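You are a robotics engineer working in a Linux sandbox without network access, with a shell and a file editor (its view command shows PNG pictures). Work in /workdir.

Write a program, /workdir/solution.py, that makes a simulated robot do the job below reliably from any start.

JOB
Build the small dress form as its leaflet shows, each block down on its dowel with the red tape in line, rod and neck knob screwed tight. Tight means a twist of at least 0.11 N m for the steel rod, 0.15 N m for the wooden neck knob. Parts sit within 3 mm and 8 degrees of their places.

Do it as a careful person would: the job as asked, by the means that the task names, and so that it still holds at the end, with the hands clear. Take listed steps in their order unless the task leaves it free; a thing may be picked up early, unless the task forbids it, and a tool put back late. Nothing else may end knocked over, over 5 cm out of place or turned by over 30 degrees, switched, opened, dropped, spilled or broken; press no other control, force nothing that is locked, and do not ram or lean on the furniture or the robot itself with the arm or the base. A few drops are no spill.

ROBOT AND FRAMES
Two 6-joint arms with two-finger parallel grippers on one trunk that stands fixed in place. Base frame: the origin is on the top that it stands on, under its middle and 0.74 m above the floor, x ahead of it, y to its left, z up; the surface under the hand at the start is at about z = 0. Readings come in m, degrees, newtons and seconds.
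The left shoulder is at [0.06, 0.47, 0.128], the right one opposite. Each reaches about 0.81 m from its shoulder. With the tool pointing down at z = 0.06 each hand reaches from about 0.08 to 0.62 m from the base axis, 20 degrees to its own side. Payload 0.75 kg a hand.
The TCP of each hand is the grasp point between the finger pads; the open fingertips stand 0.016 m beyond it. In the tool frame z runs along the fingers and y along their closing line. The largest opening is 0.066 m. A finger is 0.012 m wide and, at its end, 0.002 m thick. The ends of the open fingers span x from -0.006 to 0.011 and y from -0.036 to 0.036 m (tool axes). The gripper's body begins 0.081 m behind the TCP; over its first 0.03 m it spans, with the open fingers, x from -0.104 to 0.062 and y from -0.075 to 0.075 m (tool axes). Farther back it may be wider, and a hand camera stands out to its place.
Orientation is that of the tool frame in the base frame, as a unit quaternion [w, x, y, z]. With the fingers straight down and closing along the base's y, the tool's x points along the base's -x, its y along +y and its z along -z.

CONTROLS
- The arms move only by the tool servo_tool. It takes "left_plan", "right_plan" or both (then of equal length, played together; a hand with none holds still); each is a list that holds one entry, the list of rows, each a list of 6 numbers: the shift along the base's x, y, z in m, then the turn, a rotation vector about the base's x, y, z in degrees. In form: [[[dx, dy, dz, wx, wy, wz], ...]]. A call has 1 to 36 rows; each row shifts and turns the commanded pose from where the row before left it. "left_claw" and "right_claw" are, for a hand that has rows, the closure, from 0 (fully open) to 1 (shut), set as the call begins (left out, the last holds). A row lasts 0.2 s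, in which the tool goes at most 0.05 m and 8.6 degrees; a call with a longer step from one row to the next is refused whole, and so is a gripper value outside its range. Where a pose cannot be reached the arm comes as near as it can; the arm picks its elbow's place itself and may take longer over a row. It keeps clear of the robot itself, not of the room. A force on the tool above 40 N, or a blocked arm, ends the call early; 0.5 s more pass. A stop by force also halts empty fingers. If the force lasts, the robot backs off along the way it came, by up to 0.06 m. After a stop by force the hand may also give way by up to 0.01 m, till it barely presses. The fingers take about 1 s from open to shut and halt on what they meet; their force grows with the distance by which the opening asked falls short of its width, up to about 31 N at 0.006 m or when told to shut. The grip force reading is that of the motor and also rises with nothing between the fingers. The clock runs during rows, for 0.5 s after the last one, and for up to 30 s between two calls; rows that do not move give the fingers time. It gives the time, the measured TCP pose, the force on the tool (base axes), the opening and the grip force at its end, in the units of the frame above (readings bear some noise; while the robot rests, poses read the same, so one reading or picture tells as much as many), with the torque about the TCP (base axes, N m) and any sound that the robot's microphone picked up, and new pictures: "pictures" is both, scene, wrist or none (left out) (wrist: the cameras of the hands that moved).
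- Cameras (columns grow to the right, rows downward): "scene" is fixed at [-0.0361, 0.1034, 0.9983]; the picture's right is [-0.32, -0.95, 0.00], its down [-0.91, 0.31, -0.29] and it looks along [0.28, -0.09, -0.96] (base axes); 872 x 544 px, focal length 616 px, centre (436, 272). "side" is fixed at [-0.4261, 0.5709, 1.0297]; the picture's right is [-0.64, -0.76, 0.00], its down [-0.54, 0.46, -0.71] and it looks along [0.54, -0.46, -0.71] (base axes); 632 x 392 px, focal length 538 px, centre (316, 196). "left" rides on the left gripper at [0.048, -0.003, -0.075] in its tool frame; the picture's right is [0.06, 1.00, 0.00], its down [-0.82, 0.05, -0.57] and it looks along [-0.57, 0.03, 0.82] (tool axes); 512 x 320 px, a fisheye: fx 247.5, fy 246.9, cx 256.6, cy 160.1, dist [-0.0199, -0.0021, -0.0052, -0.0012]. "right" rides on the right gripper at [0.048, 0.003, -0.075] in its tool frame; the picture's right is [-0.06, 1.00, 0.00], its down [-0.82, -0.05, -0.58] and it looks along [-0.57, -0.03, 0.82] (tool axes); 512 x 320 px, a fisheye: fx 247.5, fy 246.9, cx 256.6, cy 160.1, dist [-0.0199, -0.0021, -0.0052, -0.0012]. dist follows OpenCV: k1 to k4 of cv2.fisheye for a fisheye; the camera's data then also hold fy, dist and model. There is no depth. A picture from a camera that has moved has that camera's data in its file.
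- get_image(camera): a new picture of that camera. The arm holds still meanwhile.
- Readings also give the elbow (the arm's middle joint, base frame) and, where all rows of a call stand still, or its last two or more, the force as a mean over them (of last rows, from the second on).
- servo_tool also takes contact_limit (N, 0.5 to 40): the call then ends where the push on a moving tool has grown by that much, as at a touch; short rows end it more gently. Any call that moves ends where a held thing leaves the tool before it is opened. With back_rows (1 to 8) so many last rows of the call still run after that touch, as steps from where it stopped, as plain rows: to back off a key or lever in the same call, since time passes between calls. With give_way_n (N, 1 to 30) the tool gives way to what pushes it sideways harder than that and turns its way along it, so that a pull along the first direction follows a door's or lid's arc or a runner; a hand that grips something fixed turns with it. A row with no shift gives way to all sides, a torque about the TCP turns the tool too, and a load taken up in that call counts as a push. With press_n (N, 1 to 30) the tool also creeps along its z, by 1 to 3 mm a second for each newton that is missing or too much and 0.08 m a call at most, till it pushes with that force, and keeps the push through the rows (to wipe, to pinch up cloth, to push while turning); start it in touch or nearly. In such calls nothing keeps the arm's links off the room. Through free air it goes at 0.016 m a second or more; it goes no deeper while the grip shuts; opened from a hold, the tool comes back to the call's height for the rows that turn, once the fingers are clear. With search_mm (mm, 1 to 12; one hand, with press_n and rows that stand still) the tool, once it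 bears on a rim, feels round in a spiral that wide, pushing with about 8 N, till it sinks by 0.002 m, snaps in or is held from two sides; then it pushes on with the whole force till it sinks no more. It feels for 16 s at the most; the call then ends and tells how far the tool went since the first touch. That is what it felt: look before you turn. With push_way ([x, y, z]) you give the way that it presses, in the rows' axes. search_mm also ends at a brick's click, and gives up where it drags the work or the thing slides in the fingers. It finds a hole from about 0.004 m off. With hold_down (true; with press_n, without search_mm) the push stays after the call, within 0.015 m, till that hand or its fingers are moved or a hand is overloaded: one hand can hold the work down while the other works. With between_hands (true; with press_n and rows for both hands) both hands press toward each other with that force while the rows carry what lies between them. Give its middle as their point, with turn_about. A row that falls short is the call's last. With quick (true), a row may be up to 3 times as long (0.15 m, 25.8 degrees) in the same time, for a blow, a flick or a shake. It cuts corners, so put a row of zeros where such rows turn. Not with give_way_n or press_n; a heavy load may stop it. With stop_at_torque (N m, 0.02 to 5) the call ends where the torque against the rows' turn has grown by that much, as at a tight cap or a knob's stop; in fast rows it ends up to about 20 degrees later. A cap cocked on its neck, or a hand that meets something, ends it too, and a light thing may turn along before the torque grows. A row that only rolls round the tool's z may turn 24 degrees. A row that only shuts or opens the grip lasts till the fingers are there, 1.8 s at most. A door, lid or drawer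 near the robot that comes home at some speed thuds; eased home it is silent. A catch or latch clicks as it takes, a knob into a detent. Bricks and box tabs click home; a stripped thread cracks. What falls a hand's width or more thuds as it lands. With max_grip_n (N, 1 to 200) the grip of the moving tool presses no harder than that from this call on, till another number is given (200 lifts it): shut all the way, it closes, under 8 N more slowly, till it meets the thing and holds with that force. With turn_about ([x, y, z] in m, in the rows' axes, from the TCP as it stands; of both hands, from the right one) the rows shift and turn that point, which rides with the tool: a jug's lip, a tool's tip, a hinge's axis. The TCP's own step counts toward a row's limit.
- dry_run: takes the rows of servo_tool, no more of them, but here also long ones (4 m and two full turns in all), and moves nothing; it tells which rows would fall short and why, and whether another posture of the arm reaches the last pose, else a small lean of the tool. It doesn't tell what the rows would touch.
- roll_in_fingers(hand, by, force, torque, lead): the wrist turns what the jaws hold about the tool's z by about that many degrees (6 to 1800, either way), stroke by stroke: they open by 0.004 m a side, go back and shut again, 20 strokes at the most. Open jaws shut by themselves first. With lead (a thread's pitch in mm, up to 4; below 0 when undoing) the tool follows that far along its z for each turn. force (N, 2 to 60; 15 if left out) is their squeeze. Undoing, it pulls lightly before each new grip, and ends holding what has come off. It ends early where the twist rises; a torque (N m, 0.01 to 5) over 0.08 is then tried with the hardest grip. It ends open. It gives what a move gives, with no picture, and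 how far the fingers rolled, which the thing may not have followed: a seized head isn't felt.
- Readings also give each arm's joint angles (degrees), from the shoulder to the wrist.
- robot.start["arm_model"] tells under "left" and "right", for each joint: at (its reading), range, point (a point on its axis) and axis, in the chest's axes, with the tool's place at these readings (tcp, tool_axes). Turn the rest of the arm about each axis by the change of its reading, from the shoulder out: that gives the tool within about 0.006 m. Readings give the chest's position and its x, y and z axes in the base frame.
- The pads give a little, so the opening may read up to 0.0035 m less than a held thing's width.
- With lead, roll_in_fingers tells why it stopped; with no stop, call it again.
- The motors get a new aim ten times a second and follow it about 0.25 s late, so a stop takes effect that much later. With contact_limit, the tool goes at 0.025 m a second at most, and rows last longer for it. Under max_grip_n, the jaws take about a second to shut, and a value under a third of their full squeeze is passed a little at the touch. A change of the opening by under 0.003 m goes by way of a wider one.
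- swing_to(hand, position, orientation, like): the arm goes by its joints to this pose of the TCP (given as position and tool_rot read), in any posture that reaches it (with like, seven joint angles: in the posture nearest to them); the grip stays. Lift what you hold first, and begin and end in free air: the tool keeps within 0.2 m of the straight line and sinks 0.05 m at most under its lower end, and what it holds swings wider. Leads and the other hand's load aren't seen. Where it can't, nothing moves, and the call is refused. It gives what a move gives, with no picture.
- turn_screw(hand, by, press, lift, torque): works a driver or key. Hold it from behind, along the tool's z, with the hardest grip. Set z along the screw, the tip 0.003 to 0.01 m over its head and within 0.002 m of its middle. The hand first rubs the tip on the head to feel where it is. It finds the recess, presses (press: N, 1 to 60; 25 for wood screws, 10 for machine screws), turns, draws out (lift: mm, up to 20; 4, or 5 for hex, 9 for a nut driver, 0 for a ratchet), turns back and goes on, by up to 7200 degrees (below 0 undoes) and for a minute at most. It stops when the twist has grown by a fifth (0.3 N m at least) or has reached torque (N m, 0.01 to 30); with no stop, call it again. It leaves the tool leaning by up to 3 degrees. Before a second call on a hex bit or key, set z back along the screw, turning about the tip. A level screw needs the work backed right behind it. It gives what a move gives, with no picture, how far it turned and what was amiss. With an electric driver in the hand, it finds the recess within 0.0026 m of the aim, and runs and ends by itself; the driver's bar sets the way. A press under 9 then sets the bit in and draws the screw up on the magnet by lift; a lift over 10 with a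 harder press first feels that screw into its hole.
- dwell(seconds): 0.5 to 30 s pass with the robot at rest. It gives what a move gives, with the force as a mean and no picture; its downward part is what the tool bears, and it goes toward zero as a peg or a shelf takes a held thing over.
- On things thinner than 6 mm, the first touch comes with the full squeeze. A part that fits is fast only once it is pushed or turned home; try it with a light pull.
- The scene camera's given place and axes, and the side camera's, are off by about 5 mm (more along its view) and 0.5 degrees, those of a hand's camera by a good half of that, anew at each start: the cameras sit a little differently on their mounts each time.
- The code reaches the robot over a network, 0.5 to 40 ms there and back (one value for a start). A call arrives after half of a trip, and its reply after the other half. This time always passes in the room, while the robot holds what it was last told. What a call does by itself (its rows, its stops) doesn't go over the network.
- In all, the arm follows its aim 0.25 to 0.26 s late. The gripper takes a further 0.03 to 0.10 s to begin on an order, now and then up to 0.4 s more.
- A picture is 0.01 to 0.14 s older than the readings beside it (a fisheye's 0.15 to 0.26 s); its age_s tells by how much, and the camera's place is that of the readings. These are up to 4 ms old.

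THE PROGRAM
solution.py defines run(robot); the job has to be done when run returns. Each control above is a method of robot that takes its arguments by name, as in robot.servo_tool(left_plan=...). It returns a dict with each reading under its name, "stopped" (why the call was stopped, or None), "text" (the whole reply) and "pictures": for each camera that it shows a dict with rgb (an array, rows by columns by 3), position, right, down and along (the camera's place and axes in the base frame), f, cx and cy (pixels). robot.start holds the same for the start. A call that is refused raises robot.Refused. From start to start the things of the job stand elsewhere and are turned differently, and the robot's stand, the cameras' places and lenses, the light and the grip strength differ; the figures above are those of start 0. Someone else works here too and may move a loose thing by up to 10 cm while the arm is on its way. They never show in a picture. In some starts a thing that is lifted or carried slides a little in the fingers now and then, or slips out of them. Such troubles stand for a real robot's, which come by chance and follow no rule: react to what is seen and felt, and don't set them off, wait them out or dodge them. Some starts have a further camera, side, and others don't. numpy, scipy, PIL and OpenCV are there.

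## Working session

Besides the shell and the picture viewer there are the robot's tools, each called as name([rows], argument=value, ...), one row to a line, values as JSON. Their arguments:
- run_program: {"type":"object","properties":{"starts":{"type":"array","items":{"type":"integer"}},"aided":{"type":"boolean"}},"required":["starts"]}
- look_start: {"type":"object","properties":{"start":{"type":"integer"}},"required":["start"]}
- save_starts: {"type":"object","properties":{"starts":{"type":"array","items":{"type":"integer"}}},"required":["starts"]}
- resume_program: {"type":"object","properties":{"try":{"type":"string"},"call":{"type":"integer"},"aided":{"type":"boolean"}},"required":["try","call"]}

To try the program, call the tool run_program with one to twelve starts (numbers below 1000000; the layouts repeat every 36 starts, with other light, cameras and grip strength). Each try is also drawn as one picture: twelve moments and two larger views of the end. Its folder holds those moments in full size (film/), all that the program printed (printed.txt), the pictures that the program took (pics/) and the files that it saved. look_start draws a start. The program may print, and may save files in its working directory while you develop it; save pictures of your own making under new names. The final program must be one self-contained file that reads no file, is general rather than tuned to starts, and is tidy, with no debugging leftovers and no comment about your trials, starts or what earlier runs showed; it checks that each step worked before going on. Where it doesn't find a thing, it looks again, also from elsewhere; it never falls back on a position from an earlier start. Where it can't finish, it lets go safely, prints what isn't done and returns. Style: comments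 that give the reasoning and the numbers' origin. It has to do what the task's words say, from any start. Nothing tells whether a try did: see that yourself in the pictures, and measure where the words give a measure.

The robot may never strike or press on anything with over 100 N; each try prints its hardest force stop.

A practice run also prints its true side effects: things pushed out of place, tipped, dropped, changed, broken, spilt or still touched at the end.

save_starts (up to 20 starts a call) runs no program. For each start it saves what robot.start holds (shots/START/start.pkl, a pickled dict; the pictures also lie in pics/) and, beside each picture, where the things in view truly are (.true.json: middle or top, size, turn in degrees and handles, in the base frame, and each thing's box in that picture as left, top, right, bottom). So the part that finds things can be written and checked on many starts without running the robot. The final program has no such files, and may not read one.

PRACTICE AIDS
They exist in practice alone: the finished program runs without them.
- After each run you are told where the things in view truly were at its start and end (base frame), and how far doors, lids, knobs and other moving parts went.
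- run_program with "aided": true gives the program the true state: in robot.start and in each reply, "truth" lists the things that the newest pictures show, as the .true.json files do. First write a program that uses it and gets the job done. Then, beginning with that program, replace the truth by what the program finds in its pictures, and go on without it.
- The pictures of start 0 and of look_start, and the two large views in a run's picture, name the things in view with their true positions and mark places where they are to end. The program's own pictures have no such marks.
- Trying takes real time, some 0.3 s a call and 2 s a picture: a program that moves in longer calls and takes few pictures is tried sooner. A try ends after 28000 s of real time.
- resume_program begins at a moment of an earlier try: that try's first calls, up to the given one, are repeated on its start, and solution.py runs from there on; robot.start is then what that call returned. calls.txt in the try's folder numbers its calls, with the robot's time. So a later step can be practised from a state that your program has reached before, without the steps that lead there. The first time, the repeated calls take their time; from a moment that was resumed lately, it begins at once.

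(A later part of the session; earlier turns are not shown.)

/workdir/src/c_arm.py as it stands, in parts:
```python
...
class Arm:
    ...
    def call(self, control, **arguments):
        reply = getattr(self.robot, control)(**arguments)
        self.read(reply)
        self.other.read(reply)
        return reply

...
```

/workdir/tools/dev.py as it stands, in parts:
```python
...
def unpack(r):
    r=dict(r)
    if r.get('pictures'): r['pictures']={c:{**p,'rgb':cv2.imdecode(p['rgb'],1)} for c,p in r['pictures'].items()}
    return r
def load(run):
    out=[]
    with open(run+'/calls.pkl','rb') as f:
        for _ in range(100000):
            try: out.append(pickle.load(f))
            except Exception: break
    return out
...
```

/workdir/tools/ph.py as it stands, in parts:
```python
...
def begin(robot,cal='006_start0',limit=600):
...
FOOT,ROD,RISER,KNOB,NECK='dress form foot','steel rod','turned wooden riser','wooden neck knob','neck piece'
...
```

```bash
cd /workdir; cat src/b_camera.py; cat src/c_arm.py
```

```text
# ----------------------------------------------------------------------------------- cameras

class Camera:
    """A lens, where it is mounted and, for a hand's camera, the arm that carries it."""

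    def __init__(self, name, picture, arm=None):
        self.name, self.arm = name, arm
        self.focal = np.array([picture['f'], picture.get('fy', picture['f'])])
        self.centre = np.array([picture['cx'], picture['cy']]) - 0.5  # to pixel indices
        self.fisheye = picture.get('dist')
        self.size = np.array(picture['rgb'].shape[1::-1])
        pose = shift(*picture['position'])
        axes = np.array([picture['right'], picture['down'], picture['along']]).T
        pose[:3, :3] = Rotation.from_matrix(axes).as_matrix()
        self.given_mount = inverse(arm.tool_at(arm.motors)) @ pose if arm else pose
        self.mount_error = np.zeros(6)

    @property
    def mount(self):
        return nudge(self.given_mount, self.mount_error)

    def _stretch(self, angle):
        k, a2 = self.fisheye, angle * angle
        return 1 + a2 * (k[0] + a2 * (k[1] + a2 * (k[2] + a2 * k[3])))

    def pixels(self, points):
        """Where points in the camera's axes are seen."""
        if self.fisheye is None:
            scale = 1 / np.maximum(points[..., Z], 1e-3)
        else:
            aside = length(points[..., :2]) + 1e-12
            angle = np.arctan2(aside, points[..., Z])
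            scale = angle * self._stretch(np.minimum(angle, 1.3)) / aside
        return points[..., :2] * scale[..., None] * self.focal + self.centre

    def rays(self, pixels):
        """Unit rays in the camera's axes."""
        flat = (pixels - self.centre) / self.focal
        ahead = np.ones(flat.shape[:-1])
        if self.fisheye is not None:
            angle = seen = length(flat) + 1e-12
            for _ in range(8):
                angle = seen / self._stretch(np.minimum(angle, 1.3))
            ahead = seen / np.tan(angle)
        return unit(np.concatenate([flat, ahead[..., None]], -1))


class View:
    """One picture, the motor angles at its moment and the balls that stand for the arms in it."""

    def __init__(self, camera, rgb, screens):
        self.camera, self.rgb, self.screens = camera, rgb, screens
        self.motors = camera.arm.motors if camera.arm else None
        self.jitter = np.zeros(6)  # what the motors' counting steps leave of this pose's error
        self.corners = None
        self.place()

    def place(self):
        """Works the camera's pose out from the calibration as it stands."""
        arm, self.pose = self.camera.arm, self.camera.mount
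        if arm:
            self.pose = nudge(arm.tool_at(self.motors + arm.offsets) @ self.pose, self.jitter)
        self.eye = self.pose[:3, 3]

    def pixels(self, points):
        return self.camera.pixels((points - self.eye) @ self.pose[:3, :3])

    def find_corners(self):
        """SIFT features as rays and descriptors; none on the black fingers, which ride along."""
        grey = cv2.cvtColor(self.rgb, cv2.COLOR_RGB2GRAY)
        dark = cv2.morphologyEx(np.uint8(grey < 45), cv2.MORPH_OPEN, np.ones((11, 11)))
        sift = cv2.SIFT_create(900, contrastThreshold=0.02, enable_precise_upscale=True)
        spots, looks = sift.detectAndCompute(grey, 1 - cv2.dilate(dark, np.ones((15, 15))))
        if looks is None:
            looks = np.zeros((0, 128), np.float32)
        pixels = np.array([spot.pt for spot in spots]).reshape(-1, 2)
        self.corners = self.camera.rays(pixels), np.sqrt(looks / (looks.sum(1, keepdims=True) + 1e-6))


# ------------------------------------------------------------------------------- calibration

# Expected sizes of the errors: the task's figures for the cameras and, for the joints, its
# "2 to 6 degrees" at the hand, most of which arises in the wrist.
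JOINT_DOUBT = [1.5, 0.7, 0.7, 4.0, 1.5, 2.0]
HAND_MOUNT_DOUBT = [0.003] * 3 + [0.25] * 3
FIXED_MOUNT_DOUBT = [0.006, 0.006, 0.012] + [0.5] * 3
JITTER_DOUBT = [0.0004] * 3 + [0.07] * 3


def matched_corners(first, second):
    """Index pairs of the features that look alike and agree on one motion of the camera."""
    (rays1, looks1), (rays2, looks2) = first.corners, second.corners
    none = np.zeros((0, 2), int)
    if min(len(rays1), len(rays2)) < 15:
        return none
    unlike = 2 - 2 * looks1 @ looks2.T
    rows = np.arange(len(rays1))
    best, mutual = unlike.argmin(1), unlike.argmin(0)
    nearest = unlike[rows, best]
    unlike[rows, best] = 4
    clear = (nearest < 0.6 * unlike.min(1)) & (mutual[best] == rows)
    pairs = np.c_[rows, best][clear]
    if len(pairs) < 15:
        return none
    a, b = rays1[pairs[:, 0]], rays2[pairs[:, 1]]
    _, agree = cv2.findEssentialMat(a[:, :2] / a[:, 2:], b[:, :2] / b[:, 2:], np.eye(3),
                                    cv2.RANSAC, 0.99, 0.004, 60)
    return none if agree is None or agree.sum() < 12 else pairs[agree.ravel() > 0]


def sightings(views):
    """Features seen in three views or more, as rows of view number, point number and ray."""
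    for view in views:
        if view.corners is None:
            view.find_corners()
    counts = [len(view.corners[0]) for view in views]
    first = np.cumsum([0] + counts)
    links = np.vstack([matched_corners(views[i], views[j]) + first[[i, j]]
                       for i, j in itertools.combinations(range(len(views)), 2)])
    graph = coo_matrix((np.ones(len(links)), links.T), (first[-1], first[-1]))
    point = connected_components(graph, directed=False)[1]
    seen_in = np.repeat(np.arange(len(views)), counts)
    times = np.bincount(point)
    in_views = np.bincount(np.unique(np.c_[point, seen_in], axis=0)[:, 0])
    keep = ((in_views >= 3) & (in_views >= 0.9 * times))[point]
    rays = np.vstack([view.corners[0] for view in views])
    return seen_in[keep], np.unique(point[keep], return_inverse=True)[1], rays[keep]


def summed(index, values, count):
    """Sums of the values that share an index."""
    picker = coo_matrix((np.ones(len(index)), (index, np.arange(len(index)))), (count, len(index)))
    return (picker @ values.reshape(len(index), -1)).reshape((count,) + values.shape[1:])


def view_levers(views, unknowns):
    """How each view's pose (m, radians) answers to each unknown (m, degrees)."""
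    column = {id(values): k for k, (values, _) in enumerate(unknowns)}
    to_radians = np.diag([1, 1, 1] + [np.radians(1)] * 3)
    levers = np.zeros((len(views), 6, len(unknowns), 6))
    for lever, view in zip(levers, views):
        arm, carrier = view.camera.arm, np.eye(3)
        if arm:
            links = link_poses(arm.shoulder, view.motors + arm.offsets)
            carrier = links[-1][:3, :3]
            for k, (link, axis) in enumerate(zip(links, JOINT_AXES)):
                spin = np.radians(link[:3, axis])
                lever[:, column[id(arm.offsets)], k] = np.r_[np.cross(spin, view.eye - link[:3, 3]), spin]
            lever[:, column[id(view.jitter)]] = to_radians
        lever[:, column[id(view.camera.mount_error)]] = np.kron(np.eye(2), carrier) @ to_radians
    return levers.reshape(6 * len(views), -1)


def calibrate(views):
    """Bundle adjustment of the joints' offsets, the cameras' mounts and the features' places.

    Returns the places of the features that fit."""
    cameras = list(dict.fromkeys(view.camera for view in views))
    unknowns = [(c.mount_error, HAND_MOUNT_DOUBT if c.arm else FIXED_MOUNT_DOUBT) for c in cameras]
    unknowns += [(c.arm.offsets, JOINT_DOUBT) for c in cameras if c.arm]
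    unknowns += [(view.jitter, JITTER_DOUBT) for view in views if view.camera.arm]
    trust = np.concatenate([doubt for _, doubt in unknowns]) ** -2.0
    seen_in, point, own_rays = sightings(views)
    if len(point) < 300:
        raise Trouble('the pictures share too few features to calibrate the arms')
    n, m = len(views), point.max() + 1
    focal = np.array([view.camera.focal[0] for view in views])[seen_in]
    places = None
    # The tolerance (pixels) shrinks from that of the raw readings to that of the features.
    for tolerance in [30] * 3 + [10] * 3 + [3] * 4 + [1] * 5 + [0.6] * 5:
        poses = np.array([view.pose for view in views])[seen_in]
        eyes, rays = poses[:, :3, 3], np.einsum('nij,nj->ni', poses[:, :3, :3], own_rays)
        if places is None:
            across = np.eye(3) * 1.001 - rays[:, :, None] * rays[:, None]
            near = across @ (eyes + 0.4 * rays)[..., None]
            places = np.linalg.solve(summed(point, across, m), summed(point, near, m))[..., 0]
        toward, distance = unit(places[point] - eyes), length(places[point] - eyes)
        miss = length(toward - rays) * focal
        weight = focal / np.hypot(tolerance, miss)
        error = (toward - rays) * weight[:, None]
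        by_place = (np.eye(3) - toward[:, :, None] * toward[:, None]) * (weight / distance)[:, None, None]
        by_pose = np.concatenate([-by_place, crosser(rays) * weight[:, None, None]], 2)
        # The places are eliminated first (Schur complement), which leaves a small system.
        give = np.linalg.inv(summed(point, by_place.mT @ by_place, m) + 100 * np.eye(3))
        place_pull = summed(point, by_place.mT @ error[..., None], m)
        coupling = summed(point * n + seen_in, by_place.mT @ by_pose, m * n)
        coupling = coupling.reshape(m, n, 3, 6).transpose(0, 2, 1, 3).reshape(m, 3, 6 * n)
        passed = (give @ coupling).reshape(3 * m, 6 * n)
        stiffness = np.einsum('ab,aij->aibj', np.eye(n), summed(seen_in, by_pose.mT @ by_pose, n))
        stiffness = stiffness.reshape(6 * n, 6 * n) - coupling.reshape(3 * m, 6 * n).T @ passed
        pull = summed(seen_in, by_pose.mT @ error[..., None], n).ravel() - passed.T @ place_pull.ravel()
        levers = view_levers(views, unknowns)
        now = np.concatenate([values for values, _ in unknowns])
        step = -np.linalg.solve(levers.T @ stiffness @ levers + np.diag(trust), levers.T @ pull + trust * now)
        places = places - (give @ place_pull)[..., 0] - (passed @ (levers @ step)).reshape(m, 3)
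        for (values, _), change in zip(unknowns, step.reshape(-1, 6)):
            values += change
        for view in views:
            view.place()
    if np.median(miss) > 1:
        raise Trouble('the pictures do not agree on a calibration of the arms')
    return places[np.bincount(point, miss < 1) >= 3]


# ---------------------------------------------------------------------------------- the arms

FULL_OPENING = 0.066
# Degrees by which each joint trails its aim through friction; a little less than it really does,
# so that repeated corrections close in from one side.
FRICTION_LAG = np.array([0.18, 0.38, 0.38, 0.15, 0.15, 0.1])

# The hand as balls (x, y, z, radius) in the tool's axes, after the task's spans: the slide bar,
# the hand camera, the bracket on the side opposite to it, and the motors up to the wrist.
PALM_BALLS = np.array(
    [(x, y, -0.097, 0.019) for x in (-0.014, 0.018) for y in np.linspace(-0.06, 0.06, 5)]
    + [(0.052, 0, -0.083, 0.012)]
    + [(x, y, z, 0.016) for x, z in ((-0.094, -0.109), (-0.075, -0.12)) for y in (-0.011, 0.011)]
    + [(-0.085, 0, -0.137, 0.028), (-0.045, 0, -0.14, 0.026),
       (0, 0, -0.135, 0.033), (0, 0, -0.168, 0.04), (0, 0, -0.2, 0.04)])


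def hand_balls(opening):
    """The fingers are wedges, 10 mm wide at the tip, that widen and thicken toward the palm."""
    back = np.array([0.002, 0.008, 0.016, 0.026, 0.039, 0.055, 0.073])
    radius = 0.0022 + 0.135 * back
    edges = (-0.002 - 0.19 * back + radius, 0.008 + 0.28 * back - radius)
    return np.vstack([np.c_[x, side * (opening / 2 + radius), 0.016 - back, radius]
                      for side in (-1, 1) for x in edges] + [PALM_BALLS])


class Solid:
    """An obstacle: a box whose upright edges may be rounded, up to a full cylinder."""

    def __init__(self, pose, size, rounding=0.0):
        self.into, self.half, self.rounding = inverse(pose), np.array(size) / 2, rounding

    def distance(self, points):
        out = np.abs(points @ self.into[:3, :3].T + self.into[:3, 3]) - self.half
        x, y, z = out[..., X] + self.rounding, out[..., Y] + self.rounding, out[..., Z]
        flat = np.hypot(x.clip(0), y.clip(0)) + np.maximum(x, y).clip(None, 0) - self.rounding
        return np.hypot(flat.clip(0), z.clip(0)) + np.maximum(flat, z).clip(None, 0)


def gap(balls, solids):
    """The least distance between a set of balls (or each of a stack of sets) and the solids."""
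    return np.min([(s.distance(balls[..., :3]) - balls[..., 3]).min(-1) for s in solids], 0)


def gap_between(balls, others):
    square = ((balls[..., :3] ** 2).sum(-1)[..., None] + (others[:, :3] ** 2).sum(-1)
              - 2 * balls[..., :3] @ others[:, :3].T)
    return (np.sqrt(square.clip(0)) - balls[..., 3:] - others[:, 3]).min((-1, -2))


def carry_balls(pose, balls):
    middles = carry(pose, balls[:, :3])
    return np.concatenate([middles, np.broadcast_to(balls[:, 3:], middles.shape[:-1] + (1,))], -1)


class Arm:
    """One arm. Its poses and angles are the true ones, the motors' plus the calibrated offsets."""

    def __init__(self, robot, hand):
        self.robot, self.hand = robot, hand
        self.shoulder = np.round(np.add(robot.start['arm_model'][hand]['point'][1],
                                        robot.start['chest position']), 3)
        self.offsets = np.zeros(6)
        self.other = None
        self.held, self.hold = None, None  # the part in the fingers and its pose in the tool's axes
        self.read(robot.start)
        self.forget_aim()
        self.camera = Camera(hand, robot.start['pictures'][hand], self)

    def read(self, reply):
        angles = np.delete(reply[self.hand + '_joint angles'], 2) * JOINT_SIGNS[self.hand]
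        # The angles come rounded to 0.1 degrees; the position, given to 0.1 mm, refines them.
        places = self.tool_at(angles + np.r_[np.zeros((1, 6)), 0.01 * np.eye(6)])[:, :3, 3]
        lever = (places[1:] - places[0]) / 0.01
        miss = reply[self.hand + '_position'] - places[0]
        self.motors = angles + lever @ np.linalg.solve(lever.T @ lever + 1e-5 * np.eye(3), miss)
        self.opening = reply[self.hand + '_grip_width']

    def forget_aim(self):
        """The robot has set its aim anew, as it does after a stop, to about where the tool is."""
        self.aim, self.bias = self.tool_at(self.motors), np.zeros(6)

    def tool_at(self, angles):
        return link_poses(self.shoulder, angles)[-1]

    def angles_for(self, tool):
        return joint_angles(self.shoulder, tool)

    @property
    def angles(self):
        return self.motors + self.offsets

    @property
    def tool(self):
        return self.tool_at(self.angles)

    def balls(self, angles=None, opening=None, laden=True):
        links = link_poses(self.shoulder, self.angles if angles is None else angles)
        hand = hand_balls(self.opening if opening is None else opening)
        if laden and self.held:
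            hand = np.vstack([hand, carry_balls(self.hold, self.held.shape.balls)])
        forearm = np.array([(0, 0, z, 0.04) for z in np.linspace(0, 0.27, 8)])
        upper_arm = np.array([(0, 0, z, 0.045) for z in np.linspace(0.06, 0.29, 5)])
        return np.concatenate([carry_balls(links[-1], hand), carry_balls(links[2], forearm),
                               carry_balls(links[1], upper_arm)], -2)

    def call(self, control, **arguments):
        reply = getattr(self.robot, control)(**arguments)
        self.read(reply)
        self.other.read(reply)
        return reply

    def send(self, aims, **options):
        """Plays the aims as rows. A call that ends early raises Trouble."""
        for k in range(0, len(aims), 36):
            poses = np.concatenate([[self.aim], aims[k:k + 36]])
            rows = between(poses[:-1], poses[1:]).tolist()
            reply = self.call('servo_tool', **{self.hand + '_plan': [rows]}, **options)
            self.aim = poses[-1]
            if reply['stopped'] or 'out of reach' in reply['text']:
                self.forget_aim()
                raise Trouble(f"the {self.hand} arm stopped: {reply['stopped'] or 'out of reach'}")

    def follow(self, path, learn=True):
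        """Goes through the angles, one row each, aiming ahead of each joint by its friction lag.

        In free air, what is left of the error (the sag under a load, mostly) is learnt."""
        steps = np.diff(np.vstack([self.angles, path]), axis=0)
        ahead = FRICTION_LAG * np.clip(steps / 0.08, -1, 1)
        self.send(self.tool_at(path - self.offsets + self.bias + ahead))
        if learn:
            self.bias = np.clip(self.bias + 0.6 * np.clip(path[-1] - self.angles, -1, 1), -3, 3)

    def travel(self, corners, pace=0.028, learn=True):
        """Along straight lines of joint angles, at most `pace` a row, easing in and out."""
        corners = np.vstack([self.angles, corners])
        path = np.vstack([corners[:1]] + [np.linspace(a, b, 9)[1:] for a, b in zip(corners, corners[1:])])
        tools = self.tool_at(path)
        steps = between(tools[:-1], tools[1:])
        effort = np.max([length(steps[:, :3]) / pace, length(steps[:, 3:]) / 6.5,
                         np.abs(np.diff(path, axis=0)).max(1) / 9], 0)
        effort = np.r_[0, np.cumsum(effort + 1e-9)]
        rows = int(effort[-1]) + (2 if effort[-1] > 0.5 else 1)
        share = np.ones(rows)
        share[[0, -1]] = 0.5
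        at = np.cumsum(share) / share.sum() * effort[-1]
        self.follow(np.stack([np.interp(at, effort, joint) for joint in path.T], -1), learn)

    def line(self, tool, pace=0.012, learn=True, start=None):
        """Moves the tool straight to the pose, along the line from `start` if that is given."""
        start = self.tool if start is None else start
        step = between(start, tool)
        count = int(length(step[:3]) / 0.008 + length(step[3:]) / 4) + 1
        path = self.angles_for(nudge(start, np.linspace(0, 1, count + 1)[1:, None] * step))
        if joint_room(path).min() < -3:
            raise Trouble(f'the {self.hand} arm cannot reach along that line')
        self.travel(path, pace, learn)

    def settle(self, tool, within=0.0006):
        """Closes in on a pose in free air."""
        for attempt in range(10):
            miss = between(self.tool, tool)
            if length(miss[:3]) < within * (1 + attempt / 8) and length(miss[3:]) < 0.7:
                return
            self.line(tool)

    def grip(self, opening, force=200, rows=7):
        closure = float(np.clip(1 - opening / FULL_OPENING, 0, 1))
        self.send(np.array([self.aim] * rows), max_grip_n=force, **{self.hand + '_claw': closure})


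def find_route(start, goal, room):
    """Corners of a path of joint angles that keeps 20 mm clear (RRT-Connect, then shortcuts).

    room(angles) gives the clearance. Near its ends the path may be as tight as they are."""
    tight = room(np.array([start, goal])) - 0.002

    def free(a, b):
        path = np.linspace(a, b, int(np.abs(b - a).max() / 1.5) + 2)
        away = np.abs(path[:, None] - [start, goal]).max(-1)
        return (room(path) >= np.minimum(0.02, (tight + 0.0004 * away).min(-1))).all()

    if free(start, goal):
        return [goal]
    dice = np.random.default_rng(0)
    low = np.maximum(JOINT_LOW, np.minimum(start, goal) - 45)
    high = np.minimum(JOINT_HIGH, np.maximum(start, goal) + 45)
    trees = [[[start]], [[goal]]]  # each node is the whole branch that leads to it

    def nearest(tree, angles):
        return tree[np.argmin(length((np.array([b[-1] for b in tree]) - angles) * [3, 3, 2, 1, 1, 0.5]))]

    for k in range(1500):
        target = dice.uniform(low, high)
        branch = nearest(trees[k % 2], target)
        node = branch[-1] + (target - branch[-1]) * min(1, dice.uniform(5, 40) / length(target - branch[-1]))
        if not free(branch[-1], node):
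            continue
        trees[k % 2].append(branch + [node])
        facing = nearest(trees[1 - k % 2], node)
        if free(node, facing[-1]):
            path = (branch + [node] + facing[::-1])[::-1 if k % 2 else 1]
            for _ in range(40):
                i, j = np.sort(dice.choice(len(path) - 1, 2, replace=False))
                a, b = (path[c] + dice.random() * (path[c + 1] - path[c]) for c in (i, j))
                if free(a, b):
                    path[i + 1:j + 1] = [a, b]
            return path[1:]
    raise Trouble('there is no free path for the arm')
```

```bash
cd /workdir; cat tools/dev.py; cat tools/ph.py; cat solution.py; cat runs/009_start0/calls.txt | tail -40; cat runs/009_start0/out.txt | tail -60
```

```text
"""Dev wrapper: watchdog + a log of every call."""
import os,sys,pickle,threading,time,cv2
def watchdog(sec):
    def die():
        print('WATCHDOG');sys.stdout.flush();os._exit(1)
    t=threading.Timer(sec,die);t.daemon=True;t.start()
def notes(r): return [l for l in r['text'].split('\n') if not l.startswith(('t:','left_','right_','chest','left joints','right joints','truth','taken'))]
def pack(r):
    r={k:v for k,v in r.items() if k not in('scene','side','left','right')}
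    if r.get('pictures'): r['pictures']={c:{**p,'rgb':cv2.imencode('.png',p['rgb'],[cv2.IMWRITE_PNG_COMPRESSION,1])[1]} for c,p in r['pictures'].items()}
    return r
def unpack(r):
    r=dict(r)
    if r.get('pictures'): r['pictures']={c:{**p,'rgb':cv2.imdecode(p['rgb'],1)} for c,p in r['pictures'].items()}
    return r
def load(run):
    out=[]
    with open(run+'/calls.pkl','rb') as f:
        for _ in range(100000):
            try: out.append(pickle.load(f))
            except Exception: break
    return out
class Logged:
    def __init__(s,robot,limit):
        watchdog(limit); s.real=sys.stdout; sys.stdout=open('out.txt','w',buffering=1)
        s.robot=robot;s.start=robot.start;s.Refused=robot.Refused;s.f=open('calls.pkl','wb');s.n=0;s.last=robot.start
        pickle.dump(('start',{},pack(robot.start)),s.f)
    def __getattr__(s,name):
        def call(**k):
            r=getattr(s.robot,name)(**k);s.n+=1;s.last=r
            pickle.dump((name,k,pack(r)),s.f);s.f.flush()
            if r['stopped'] or notes(r): print(f'   [{s.n}] {name}:',r['stopped'],notes(r))
            return r
        return call
    def true(s,name):
        for t in s.last.get('truth',[]):
            if t['name']==name: return t
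import sys,pickle; sys.path.insert(0,'/workdir/tools')
from dev import *
for f in('a_geometry','b_camera','c_arm'): exec(open(f'/workdir/src/{f}.py').read())
np.set_printoptions(suppress=True,linewidth=200,precision=1)
def begin(robot,cal='006_start0',limit=600):
    rb=Logged(robot,limit)
    if 'arm_model' not in rb.start or 'left' not in rb.start.get('pictures',{}):
        s0=pickle.load(open('/workdir/shots/0/start.pkl','rb'));rb.start={**s0,**robot.dwell(seconds=.5),'pictures':s0['pictures']}
    L,R=Arm(rb,'left'),Arm(rb,'right');L.other,R.other=R,L
    off=pickle.load(open(f'/workdir/runs/{cal}/cal.pkl','rb'))[0];L.offsets,R.offsets=off['left'],off['right']
    def say(tag,arm,T=None,*names):
        r=rb.last
        print(f'[{rb.n}]',tag,'tcp',arm.tool[:3,3]*1e3,'' if T is None else between(T,arm.tool)*[1e3,1e3,1e3,1,1,1],'w',arm.opening,'F',r.get(arm.hand+'_contact_force'),*[(n[-8:],)+((t['centre'],t['yaw'],t['tilt']) if (t:=rb.true(n)) else ()) for n in names])
    return rb,L,R,say
FOOT,ROD,RISER,KNOB,NECK='dress form foot','steel rod','turned wooden riser','wooden neck knob','neck piece'
def views_of(run,cal='006_start0'):
    C=load(run);s0=pickle.load(open('/workdir/shots/'+cal.split('start')[1]+'/start.pkl','rb'))
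    class RB: start=s0
    A={h:Arm(RB,h) for h in('left','right')};off,mounts=pickle.load(open(f'/workdir/runs/{cal}/cal.pkl','rb'))[:2]
    cams={h:a.camera for h,a in A.items()};cams['scene']=Camera('scene',s0['pictures']['scene'])
    for h in A: A[h].offsets=off[h]
    for c in cams: cams[c].given_mount=mounts[c]
    V=[]
    for n,(name,k,r) in enumerate(C):
        if 'left_position' in r:
            for a in A.values(): a.read(r)
        if name=='get_image' and k['camera'] in cams:
            v=View(cams[k['camera']],unpack(r)['pictures'][k['camera']]['rgb'],np.vstack([a.balls() for a in A.values()]));v.n=n;v.truth={t['name']:t for t in r.get('truth',[])};v.tools={h:a.tool for h,a in A.items()};v.open={h:a.opening for h,a in A.items()};V.append(v)
    return V
import sys; sys.path.insert(0,'/workdir/tools')
from ph import *
def run(robot):
    rb,L,R,say=begin(robot)
    L.line(shift(.25,.35,.25)@pointing(-30,0),.03)
    P=pointing(60,0)
    T=shift(.28,-.038,.09)@P; R.line(T,.02); R.grip(.03); say('above',R,T)
    for i in range(5): R.line(T); say('  s',R,T)
    T=shift(.28,-.038,.0385)@P@shift(-.003); R.line(T); say('down',R,T); R.settle(T); say('settled',R,T,FOOT)
    R.grip(0); say('grip',R,T,FOOT)
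    T=shift(z=.015)@T; R.line(T,.004); say('lift',R,T,FOOT); R.settle(T,.002); say('lift',R,T,FOOT); print(R.bias, rb.dwell(seconds=2)['right_mean force'])
    T=shift(-.07,-.05)@T; R.line(T,.006); say('carried',R,T,FOOT)
    R.bias*=0; T=shift(z=-.015)@T; R.line(T,.003,False); say('down',R,T,FOOT); R.grip(.03); say('open',R,T,FOOT)
    R.line(shift(z=.1)@T); R.line(shift(.22,-.15,.32)@P,.03)
    P=pointing(30,0); c=rb.true(ROD)['centre']
    T=shift(c[0],c[1],.32)@P; R.line(T,.03); R.grip(.04); R.settle(T)
    T=shift(c[0],c[1],.24)@P; R.line(T); R.settle(T); say('at rod',R,T,ROD); rb.get_image(camera='right')
    R.grip(0); say('grip',R,T,ROD,'stem board')
    for i in range(3): T=shift(z=.012)@T; R.line(T,.004); say('lift',R,T,ROD,'stem board')
    T=shift(z=.02)@T; R.line(T); rb.get_image(camera='scene')
    f=rb.true(FOOT)['centre']
    L.line(shift(f[0]+.02,f[1]+.075,.12)@pointing(-80,35),.03); L.line(shift(f[0]+.02,f[1]+.06,.055)@pointing(-100,30),.02)
    T=shift(f[0],f[1],T[2,3])@P; R.line(T,.015); T=shift(f[0],f[1],.24-.012+.04)@P; R.line(T); R.settle(T); say('hover',R,T,ROD,FOOT)
    rb.get_image(camera='right'); rb.get_image(camera='left')
    for i in range(7): T=shift(z=-.003)@T; R.line(T,.002,False); say('down',R,T,ROD,FOOT)
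    rb.get_image(camera='left')
    for i in range(3):
        r=R.call('roll_in_fingers',hand='right',by=360,lead=1.25,torque=.2); say('rolled',R,T,ROD,FOOT); print({k:v for k,v in r.items() if not k.startswith(('left','chest','truth','text'))})
    rb.get_image(camera='left'); rb.get_image(camera='scene')
27 38.7 s servo_tool
28 40.8 s servo_tool
29 43.1 s servo_tool
30 45.3 s servo_tool
31 46.0 s servo_tool
32 46.7 s servo_tool
33 47.4 s servo_tool
34 48.1 s servo_tool
35 48.8 s servo_tool
36 51.0 s servo_tool
37 51.7 s servo_tool
38 52.5 s servo_tool
39 52.5 s get_image
40 55.0 s servo_tool
41 56.3 s servo_tool
42 57.9 s servo_tool
43 59.4 s servo_tool
44 60.5 s servo_tool
45 60.5 s get_image
46 64.1 s servo_tool
47 65.6 s servo_tool
48 69.9 s servo_tool
49 71.2 s servo_tool
50 72.1 s servo_tool
51 72.9 s servo_tool
52 72.9 s get_image
53 72.9 s get_image
54 74.0 s servo_tool
55 75.1 s servo_tool
56 76.2 s servo_tool
57 77.8 s servo_tool
58 79.5 s servo_tool
59 81.6 s servo_tool
60 83.9 s servo_tool
61 83.9 s get_image
62 103.7 s roll_in_fingers
63 105.7 s roll_in_fingers
64 107.7 s roll_in_fingers
65 107.7 s get_image
66 107.8 s get_image
[3] above tcp [278.7 -40.4  91.2] [-1.3 -2.4  1.2 -0.   1.  -0. ] w 0.0299 F [-0.1, -0.3, 1.2]
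[4]   s tcp [279.7 -39.6  89.7] [-0.3 -1.6 -0.3  0.1  0.7  0. ] w 0.0299 F [-2.3, -3.4, -0.7]
[5]   s tcp [279.8 -38.6  89.7] [-0.2 -0.6 -0.3  0.   0.1  0.4] w 0.0299 F [-1.7, -3.1, -0.4]
[6]   s tcp [279.8 -38.3  89.7] [-0.2 -0.3 -0.3  0.   0.1  0.3] w 0.0299 F [-1.0, -1.0, 0.2]
[7]   s tcp [280.5 -38.3  89.8] [ 0.5 -0.3 -0.2  0.  -0.2  0. ] w 0.0299 F [-0.1, -0.9, 1.0]
[8]   s tcp [279.5 -39.8  90.1] [-0.5 -1.8  0.1 -0.4  0.   0. ] w 0.0299 F [-0.8, -3.0, 0.2]
[9] down tcp [280.3 -34.7  39.6] [-1.2  0.8  1.1  0.3  0.1 -0.1] w 0.0299 F [1.0, 1.0, 2.3]
[10] settled tcp [281.2 -35.7  38.1] [-0.3 -0.3 -0.4 -0.  -0.1  0. ] w 0.0299 F [-1.3, -2.4, 0.4] ('orm foot', [0.28, -0.038, 0.017], 119.0, 0)
[11] grip tcp [278.8 -35.4  37.8] [-2.7  0.  -0.7 -0.2  0.3  0.1] w 0.0075 F [-3.1, -3.6, -0.8] ('orm foot', [0.28, -0.038, 0.017], 119.0, 0)
[12] lift tcp [276.7 -41.4  38. ] [ -4.8  -6.  -15.5  -2.    1.2   0.3] w 0.0075 F [-1.9, -2.7, -13.9] ('orm foot', [0.278, -0.044, 0.017], 119.0, 0)
[22] lift tcp [281.  -37.6  45.6] [-0.5 -2.2 -7.9 -1.1  0.5 -0.2] w 0.0075 F [2.3, 5.5, -17.6] ('orm foot', [0.282, -0.04, 0.025], 119.0, 1)
[ 0.4 -3.  -1.5 -1.2 -0.2  0.8] [2.64, 5.61, -16.82]
[24] carried tcp [219.3 -86.7  39. ] [  7.8  -1.3 -14.5  -1.7   0.4  -0.3] w 0.0074 F [7.8, 12.0, -16.4] ('orm foot', [0.221, -0.088, 0.017], 82.0, 0)
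[25] down tcp [213.5 -90.4  39.9] [ 2.  -5.   1.4 -0.1  0.8 -0. ] w 0.0074 F [2.0, 1.3, 0.4] ('orm foot', [0.215, -0.092, 0.017], 79.0, 0)
[26] open tcp [209.8 -89.   39.6] [-1.7 -3.6  1.1  0.   1.2  0.1] w 0.0302 F [1.3, 2.1, -0.4] ('orm foot', [0.215, -0.092, 0.017], 79.0, 0)
[38] at rod tcp [ 361.1 -316.5  240. ] [ 0.1  0.5  0.   0.1 -0.2  0. ] w 0.0404 F [-1.4, -1.3, -1.2] ('teel rod', [0.361, -0.317, 0.149], 87.0, 0)
[40] grip tcp [ 361.4 -316.5  240.2] [ 0.4  0.5  0.2  0.1 -0.2  0. ] w 0.0093 F [-0.5, 0.3, -0.2] ('teel rod', [0.362, -0.319, 0.149], 87.0, 1) ('em board', [0.294, -0.264, 0.012], -93.0, 0)
[41] lift tcp [ 359.6 -317.7  251.8] [-1.4 -0.7 -0.2 -0.1  0.2 -0. ] w 0.0093 F [-2.5, -1.6, -4.5] ('teel rod', [0.361, -0.32, 0.161], 88.0, 1) ('em board', [0.293, -0.265, 0.012], -93.0, 0)
[42] lift tcp [ 360.6 -317.   263. ] [-0.4  0.  -1.  -0.2  0.4  0. ] w 0.0093 F [-2.3, -1.7, -5.7] ('teel rod', [0.361, -0.32, 0.172], 88.0, 1) ('em board', [0.293, -0.265, 0.012], -93.0, 0)
[43] lift tcp [ 360.9 -316.9  276.6] [-0.1  0.1  0.6 -0.  -0.1  0. ] w 0.0093 F [-2.5, -0.2, -4.0] ('teel rod', [0.362, -0.319, 0.186], 88.0, 1) ('em board', [0.293, -0.265, 0.012], -93.0, 0)
[51] hover tcp [214.5 -92.2 267.9] [-0.5 -0.2 -0.1 -0.1  0.  -0.2] w 0.0093 F [0.2, -1.4, -4.2] ('teel rod', [0.215, -0.095, 0.176], 88.0, 0) ('orm foot', [0.215, -0.092, 0.017], 79.0, 0)
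[54] down tcp [215.4 -90.2 264. ] [ 0.4  1.8 -1.   0.3 -0.1  0.1] w 0.0093 F [1.4, 3.9, -0.2] ('teel rod', [0.216, -0.092, 0.172], 88.0, 1) ('orm foot', [0.215, -0.092, 0.017], 79.0, 0)
[55] down tcp [215.1 -91.  262.6] [ 0.1  1.   0.6  0.4 -0.2  0.1] w 0.0093 F [1.7, 4.1, -0.7] ('teel rod', [0.216, -0.092, 0.171], 88.0, 1) ('orm foot', [0.215, -0.092, 0.017], 79.0, 0)
[56] down tcp [214.8 -91.3 262.6] [-0.2  0.7  3.6  0.9 -0.4  0.1] w 0.0093 F [1.3, 3.3, 4.2] ('teel rod', [0.216, -0.093, 0.171], 88.0, 1) ('orm foot', [0.215, -0.092, 0.017], 79.0, 0)
[57] down tcp [214.7 -92.  263. ] [-0.3  0.   7.   1.4 -0.6  0.1] w 0.0093 F [0.7, 1.2, 6.8] ('teel rod', [0.216, -0.093, 0.171], 88.0, 1) ('orm foot', [0.215, -0.092, 0.017], 79.0, 0)
[58] down tcp [214.9 -91.5 262.9] [-0.1  0.5  9.9  1.8 -0.7  0.1] w 0.0093 F [0.0, 1.6, 10.6] ('teel rod', [0.216, -0.093, 0.171], 88.0, 1) ('orm foot', [0.215, -0.092, 0.017], 79.0, 0)
[59] down tcp [215.2 -91.9 262.9] [ 0.2  0.1 12.9  2.2 -0.9  0. ] w 0.0093 F [0.0, 1.1, 11.1] ('teel rod', [0.216, -0.093, 0.171], 88.0, 1) ('orm foot', [0.215, -0.092, 0.017], 79.0, 0)
[60] down tcp [215.6 -92.8 262.7] [ 0.6 -0.8 15.7  2.7 -1.2 -0. ] w 0.0093 F [2.3, 1.2, 14.3] ('teel rod', [0.217, -0.093, 0.171], 89.0, 1) ('orm foot', [0.215, -0.092, 0.017], 79.0, 0)
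   [62] roll_in_fingers: the grip shut on nothing ['fingers rolled: 110.0', 'strokes: 2', 'stopped: the grip shut on nothing']
[62] rolled tcp [215.8 -92.4 252. ] [ 0.8 -0.4  5.   0.  -0.4 70.7] w 0.0001 F [1.7, 1.6, 1.3] ('teel rod', [0.296, -0.228, 0.025], 30.0, 94) ('orm foot', [0.215, -0.092, 0.017], 79.0, 0)
{'stopped': 'the grip shut on nothing', 't': 103.7, 'right_position': [0.2214, -0.094, 0.2535], 'right_tool_rot': [-0.016, 0.764, -0.644, 0.038], 'right_contact_force': [1.7, 1.6, 1.3], 'right_mean force': [0.95, 2.33, 1.38], 'right_moment': [-0.02, 0.03, -0.02], 'right_grip_width': 0.0001, 'right_grip_force': 24.1, 'right_joint angles': [69.1, 9.9, 0.0, 72.6, -4.8, 97.2, -31.3], 'right_elbow': [0.0961, -0.3668, 0.4109], 'fingers rolled': 110.0, 'strokes': 2, 'pictures': {}}
   [63] roll_in_fingers: the jaws are shut, and hold nothing ['fingers rolled: 0.0', 'strokes: 0', 'stopped: the jaws are shut, and hold nothing']
[63] rolled tcp [215.8 -92.4 251.8] [ 0.8 -0.4  4.8 -0.  -0.4 70.7] w 0.0001 F [0.8, 1.5, 0.8] ('teel rod', [0.296, -0.228, 0.025], 30.0, 94) ('orm foot', [0.215, -0.092, 0.017], 79.0, 0)
{'stopped': 'the jaws are shut, and hold nothing', 't': 105.7, 'right_position': [0.2214, -0.0941, 0.2533], 'right_tool_rot': [-0.016, 0.764, -0.644, 0.038], 'right_contact_force': [0.8, 1.5, 0.8], 'right_mean force': [0.85, 2.0, 1.24], 'right_moment': [-0.01, -0.01, -0.02], 'right_grip_width': 0.0001, 'right_grip_force': 24.2, 'right_joint angles': [69.1, 9.9, 0.0, 72.6, -4.8, 97.2, -31.3], 'right_elbow': [0.0961, -0.3668, 0.4109], 'fingers rolled': 0.0, 'strokes': 0, 'pictures': {}}
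   [64] roll_in_fingers: the jaws are shut, and hold nothing ['fingers rolled: 0.0', 'strokes: 0', 'stopped: the jaws are shut, and hold nothing']
[64] rolled tcp [215.8 -92.6 251.7] [ 0.8 -0.6  4.7  0.1 -0.3 70.7] w 0.0001 F [0.3, 1.5, 0.5] ('teel rod', [0.296, -0.228, 0.025], 30.0, 94) ('orm foot', [0.215, -0.092, 0.017], 79.0, 0)
{'stopped': 'the jaws are shut, and hold nothing', 't': 107.7, 'right_position': [0.2214, -0.0942, 0.2532], 'right_tool_rot': [-0.016, 0.764, -0.644, 0.038], 'right_contact_force': [0.3, 1.5, 0.5], 'right_mean force': [0.47, 1.68, 0.93], 'right_moment': [-0.02, -0.04, -0.04], 'right_grip_width': 0.0001, 'right_grip_force': 24.2, 'right_joint angles': [69.1, 9.9, 0.0, 72.7, -4.7, 97.2, -31.3], 'right_elbow': [0.0961, -0.3668, 0.4109], 'fingers rolled': 0.0, 'strokes': 0, 'pictures': {}}
```

```bash
cd /workdir; cat tools/mont.py; python3 -c "
import sys; sys.path.insert(0,'tools')
from dev import *
C=load('runs/009_start0')
for t in C[61][2]['truth']: print(t)
print(C[62][2]['text'][:1500])
import numpy as np
ims=[unpack(C[n][2])['pictures']['left']['rgb'] for n in (53,61)]
im=np.vstack([cv2.resize(i[::-1,::-1][40:220,120:400],None,fx=3,fy=3,interpolation=cv2.INTER_CUBIC) for i in ims])
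cv2.imwrite('v/a.png',im[...,::-1])
"; ls runs/009_start0 runs/009_start0/film
```

```text
import cv2, numpy as np, sys
def montage(ims, cols, scale=1.0, labels=None):
    ims=[cv2.resize(i,None,fx=scale,fy=scale,interpolation=cv2.INTER_AREA if scale<1 else cv2.INTER_CUBIC) if scale!=1 else i.copy() for i in ims]
    h=max(i.shape[0] for i in ims); w=max(i.shape[1] for i in ims)
    rows=(len(ims)+cols-1)//cols
    M=np.zeros((rows*h,cols*w,3),np.uint8)
    for k,i in enumerate(ims):
        if i.ndim==2: i=cv2.cvtColor(i,cv2.COLOR_GRAY2BGR)
        i=np.ascontiguousarray(i)
        if labels: cv2.putText(i,str(labels[k]),(3,14),0,0.45,(0,255,255),1)
        M[k//cols*h:k//cols*h+i.shape[0],k%cols*w:k%cols*w+i.shape[1]]=i
    return M
if __name__=='__main__':
    out,cols,scale=sys.argv[1],int(sys.argv[2]),float(sys.argv[3])
    fs=sys.argv[4:]
    cv2.imwrite(out,montage([cv2.imread(f) for f in fs],cols,scale,[f[-28:] for f in fs]))
{'name': 'dress form foot', 'centre': [0.215, -0.092, 0.017], 'size': [0.128, 0.128, 0.034], 'yaw': 79.0, 'tilt': 0, 'foot_top_z': [0.0, 0.034]}
{'name': 'turned wooden riser', 'centre': [0.219, -0.362, 0.016], 'size': [0.038, 0.038, 0.032], 'yaw': 57.0, 'tilt': 0, 'foot_top_z': [0.0, 0.032]}
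{'name': 'hip block', 'centre': [0.376, 0.145, 0.035], 'size': [0.092, 0.056, 0.046], 'yaw': -84.0, 'tilt': 0, 'foot_top_z': [0.012, 0.058]}
{'name': 'high hip block', 'centre': [0.13, 0.154, 0.02], 'size': [0.089, 0.054, 0.04], 'yaw': 83.0, 'tilt': 0, 'foot_top_z': [0.0, 0.04]}
{'name': 'waist block', 'centre': [0.23, 0.251, 0.034], 'size': [0.069, 0.046, 0.043], 'yaw': 48.0, 'tilt': 0, 'foot_top_z': [0.012, 0.055]}
{'name': 'bust block', 'centre': [0.347, 0.303, 0.039], 'size': [0.083, 0.055, 0.053], 'yaw': -58.0, 'tilt': 0, 'foot_top_z': [0.012, 0.065]}
{'name': 'shoulder block', 'centre': [0.289, 0.143, 0.031], 'size': [0.092, 0.051, 0.038], 'yaw': -87.0, 'tilt': 0, 'foot_top_z': [0.012, 0.05]}
{'name': 'neck piece', 'centre': [0.157, -0.251, 0.009], 'size': [0.027, 0.027, 0.018], 'yaw': 31.0, 'tilt': 0, 'foot_top_z': [0.0, 0.018]}
{'name': 'steel rod', 'centre': [0.217, -0.093, 0.171], 'size': [0.026, 0.026, 0.274], 'yaw': 89.0, 'tilt': 1, 'foot_top_z': [0.034, 0.308]}
{'name': 'wooden neck knob', 'centre': [0.283, -0.364, 0.015], 'size': [0.028, 0.028, 0.029], 'yaw': -55.0, 'tilt': 0, 'foot_top_z': [0.0, 0.029]}
{'name': 'stem board', 'centre': [0.293, -0.265, 0.012], 'size': [0.16, 0.2, 0.024], 'yaw': -93.0, 'tilt': 0, 'foot_top_z': [0.0, 0.024]}
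{'name': 'block board', 'centre': [0.29, 0.205, 0.006], 'size': [0.24, 0.24, 0.012], 'yaw': -90.0, 'tilt': 0, 'foot_top_z': [0.0, 0.012]}
{'name': 'dress form leaflet', 'centre': [0.525, -0.045, 0.133], 'size': [0.42, 0.193, 0.265], 'yaw': -90.0, 'tilt': 0, 'foot_top_z': [0.0, 0.265]}
t: 103.7
left_position: [0.2349, -0.033, 0.0517]
left_tool_rot: [0.158, 0.729, 0.633, -0.206]
left_contact_force: [-0.6, 0.2, 0.7]
left_mean force: [-0.08, 0.11, 0.45]
left_moment: [0.02, 0.03, -0.02]
left_grip_width: 0.066
left_grip_force: 0.1
left_joint angles: [64.3, 26.4, 0.0, 92.5, 28.1, 39.8, -52.1]
left_elbow: [0.139, 0.3017, 0.3693]
right_position: [0.2214, -0.094, 0.2535]
right_tool_rot: [-0.016, 0.764, -0.644, 0.038]
right_contact_force: [1.7, 1.6, 1.3]
right_mean force: [0.95, 2.33, 1.38]
right_moment: [-0.02, 0.03, -0.02]
right_grip_width: 0.0001
right_grip_force: 24.1
right_joint angles: [69.1, 9.9, 0.0, 72.6, -4.8, 97.2, -31.3]
right_elbow: [0.0961, -0.3668, 0.4109]
chest position: [0.0001, -0.0001, 0.128]
chest axes: [[1.0, 0.0, 0.0], [0.0, 1.0, 0.0], [0.0, 0.0, 1.0]]
fingers rolled: 110.0
strokes: 2
stopped: the grip shut on nothing
runs/009_start0:
calls.pkl
calls.txt
film
film.png
out.txt
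pics
printed.txt
solution.py

runs/009_start0/film:
00_0s.png
01_12s.png
02_18s.png
03_29s.png
04_41s.png
05_46s.png
06_58s.png
07_60s.png
08_71s.png
09_82s.png
10_104s.png
11_108s.png
```

View /workdir/v/a.png

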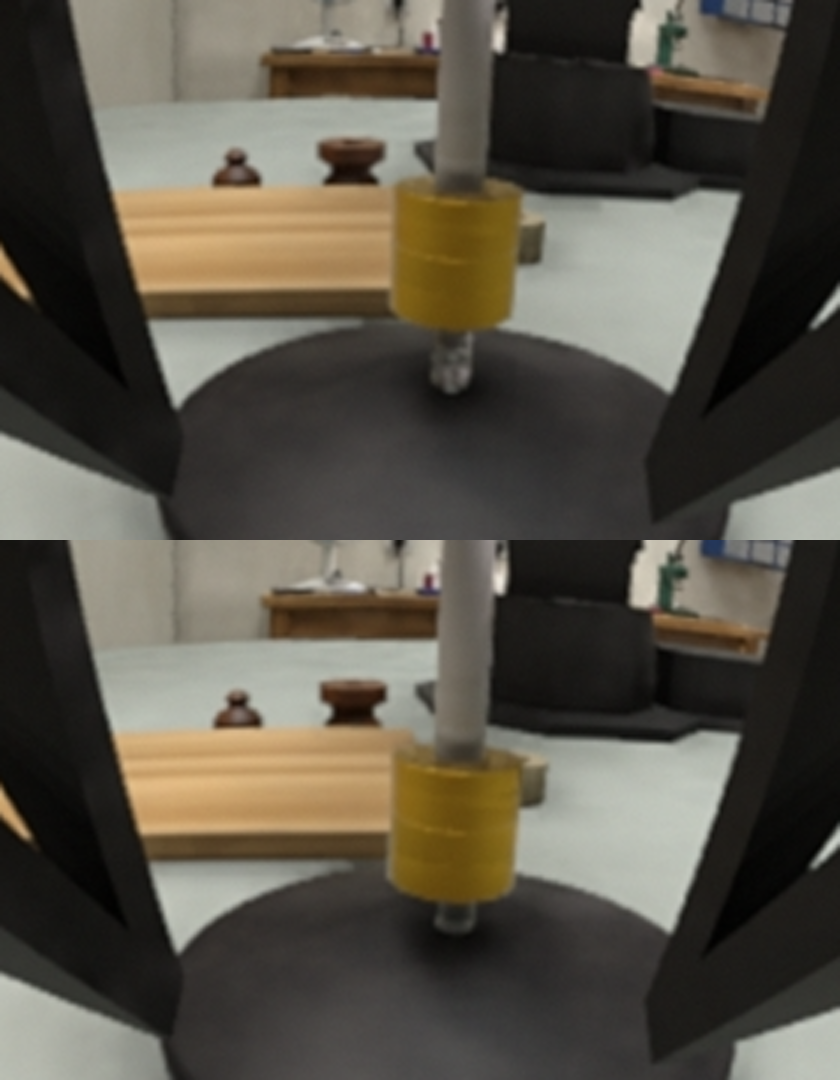

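```bash
cd /workdir; cat > solution.py <<'EOF'
import sys; sys.path.insert(0,'/workdir/tools')
from ph import *
def run(robot):
    rb,L,R,say=begin(robot,limit=400)
    say('start',R,None,ROD,FOOT)
    r=R.call('servo_tool',right_plan=[[[0]*6]*10],press_n=8,search_mm=4); say('searched',R,None,ROD,FOOT)
    rb.get_image(camera='left')
    for i in range(4):
        r=R.call('servo_tool',right_plan=[[[0,0,0,0,0,-8]]*5],press_n=5); say('turned',R,None,ROD,FOOT); print(R.angles,r['right_moment'])
    rb.get_image(camera='left')
    for i in range(3):
        r=R.call('servo_tool',right_plan=[[[0,0,.004,0,0,0]]*1]); say('pull',R,None,ROD,FOOT)
EOF
```

```text
(no output)
```

resume_program(try="009_start0", call=55, aided=true)

```text
start 0: the program ran to its end; ended at 101 s after 11 calls; force stops 0; side effects: df rod is still touched; picture: runs/010_start0/film.png
truly, at the start (base frame, m): dress form foot middle [0.28, -0.038, 0.017], turned 119.0 degrees; turned wooden riser middle [0.219, -0.362, 0.016], turned 57.0 degrees; hip block middle [0.376, 0.145, 0.035], turned -84.0 degrees; high hip block middle [0.13, 0.154, 0.02], turned 83.0 degrees; waist block middle [0.23, 0.251, 0.034], turned 48.0 degrees; bust block middle [0.347, 0.303, 0.039], turned -58.0 degrees; shoulder block middle [0.289, 0.143, 0.031], turned -87.0 degrees; neck piece middle [0.157, -0.251, 0.009], turned 31.0 degrees; steel rod middle [0.361, -0.317, 0.149], turned 87.0 degrees; wooden neck knob middle [0.283, -0.364, 0.015], turned -55.0 degrees; dress form leaflet middle [0.525, -0.045, 0.133], turned -90.0 degrees; block board middle [0.29, 0.205, 0.006], turned -90.0 degrees; stem board middle [0.294, -0.264, 0.012], turned -93.0 degrees; green t-shirt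 middle [0.533, 0.304, 0.029], its own corners (two of the hem, then the upper outer ends) [[0.553, 0.352, 0.002], [0.547, 0.286, 0.001], [0.553, 0.218, 0.001], [0.495, 0.369, 0.001]], the middle of its top edge [0.518, 0.249, 0.022], 20% lying open; folded brown shorts middle [0.482, 0.281, 0.627], turned -91.0 degrees; folded teal shorts middle [0.485, 0.278, 0.643], turned -89.0 degrees
truly, at the end (base frame, m): dress form foot middle [0.215, -0.092, 0.017], turned 79.0 degrees; turned wooden riser middle [0.219, -0.362, 0.016], turned 57.0 degrees; hip block middle [0.376, 0.145, 0.035], turned -84.0 degrees; high hip block middle [0.13, 0.154, 0.02], turned 83.0 degrees; waist block middle [0.23, 0.251, 0.034], turned 48.0 degrees; bust block middle [0.347, 0.303, 0.039], turned -58.0 degrees; shoulder block middle [0.289, 0.143, 0.031], turned -87.0 degrees; neck piece middle [0.157, -0.251, 0.009], turned 31.0 degrees; steel rod middle [0.215, -0.093, 0.166], turned -47.0 degrees; wooden neck knob middle [0.283, -0.364, 0.015], turned -55.0 degrees; stem board middle [0.293, -0.265, 0.012], turned -93.0 degrees; block board middle [0.29, 0.205, 0.006], turned -90.0 degrees; dress form leaflet middle [0.525, -0.045, 0.133], turned -90.0 degrees
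```

```bash
cd /workdir; cat runs/010_start0/out.txt
```

```text
[0] start tcp [215.1 -90.9 262.7]  w 0.0095 F [0.9, 3.6, 0.3] ('teel rod', [0.216, -0.092, 0.171], 88.0, 1) ('orm foot', [0.215, -0.092, 0.017], 79.0, 0)
   [1] servo_tool: None ['the right tool went since the first touch: [-0.0001, 0.003, -0.0016]']
[1] searched tcp [214.4 -88.7 261.1]  w 0.0096 F [-0.1, -2.7, 6.6] ('teel rod', [0.216, -0.091, 0.171], 91.0, 0) ('orm foot', [0.215, -0.092, 0.017], 79.0, 0)
[3] turned tcp [214.9 -88.  256.7]  w 0.0096 F [-0.9, -2.9, -0.9] ('teel rod', [0.215, -0.092, 0.167], 54.0, 0) ('orm foot', [0.215, -0.092, 0.017], 79.0, 0)
[ 68.1  12.4  68.4  -0.3 101.1  77.1] [0.36, -0.03, 0.11]
[4] turned tcp [215.7 -87.5 256.4]  w 0.0099 F [0.3, -0.9, 4.9] ('teel rod', [0.215, -0.092, 0.166], 15.0, 0) ('orm foot', [0.215, -0.092, 0.017], 79.0, 0)
[ 67.2  14.1  66.1   1.3 103.7 116.5] [0.31, -0.32, 0.09]
[5] turned tcp [217.1 -87.  256.1]  w 0.0104 F [0.6, 0.8, 4.1] ('teel rod', [0.216, -0.092, 0.166], -27.0, 0) ('orm foot', [0.215, -0.092, 0.017], 79.0, 0)
[ 65.7  15.1  64.9   4.3 104.9 155.6] [0.02, -0.42, 0.05]
   [6] servo_tool: None ['right hand out of reach, approached as far as the arm can: row 3 (row 3: joint 6 at its end (1 is at the shoulder); short by 0.0 m and 6.0 degrees)']
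[6] turned tcp [217.5 -87.1 255.8]  w 0.0105 F [1.3, 1.6, 7.9] ('teel rod', [0.216, -0.092, 0.166], -46.0, 0) ('orm foot', [0.215, -0.092, 0.017], 79.0, 0)
[ 64.9  15.1  65.    5.9 104.9 173.1] [-0.12, -0.39, 0.06]
[8] pull tcp [217.4 -87.3 255.8]  w 0.0105 F [-0.1, -0.1, 1.4] ('teel rod', [0.215, -0.092, 0.166], -46.0, 0) ('orm foot', [0.215, -0.092, 0.017], 79.0, 0)
[9] pull tcp [217.4 -87.4 255.8]  w 0.0099 F [0.5, -0.6, -4.0] ('teel rod', [0.215, -0.092, 0.166], -46.0, 0) ('orm foot', [0.215, -0.092, 0.017], 79.0, 0)
[10] pull tcp [217.6 -88.1 256.1]  w 0.0099 F [-0.7, -2.1, -9.0] ('teel rod', [0.215, -0.093, 0.166], -47.0, 0) ('orm foot', [0.215, -0.092, 0.017], 79.0, 0)
```

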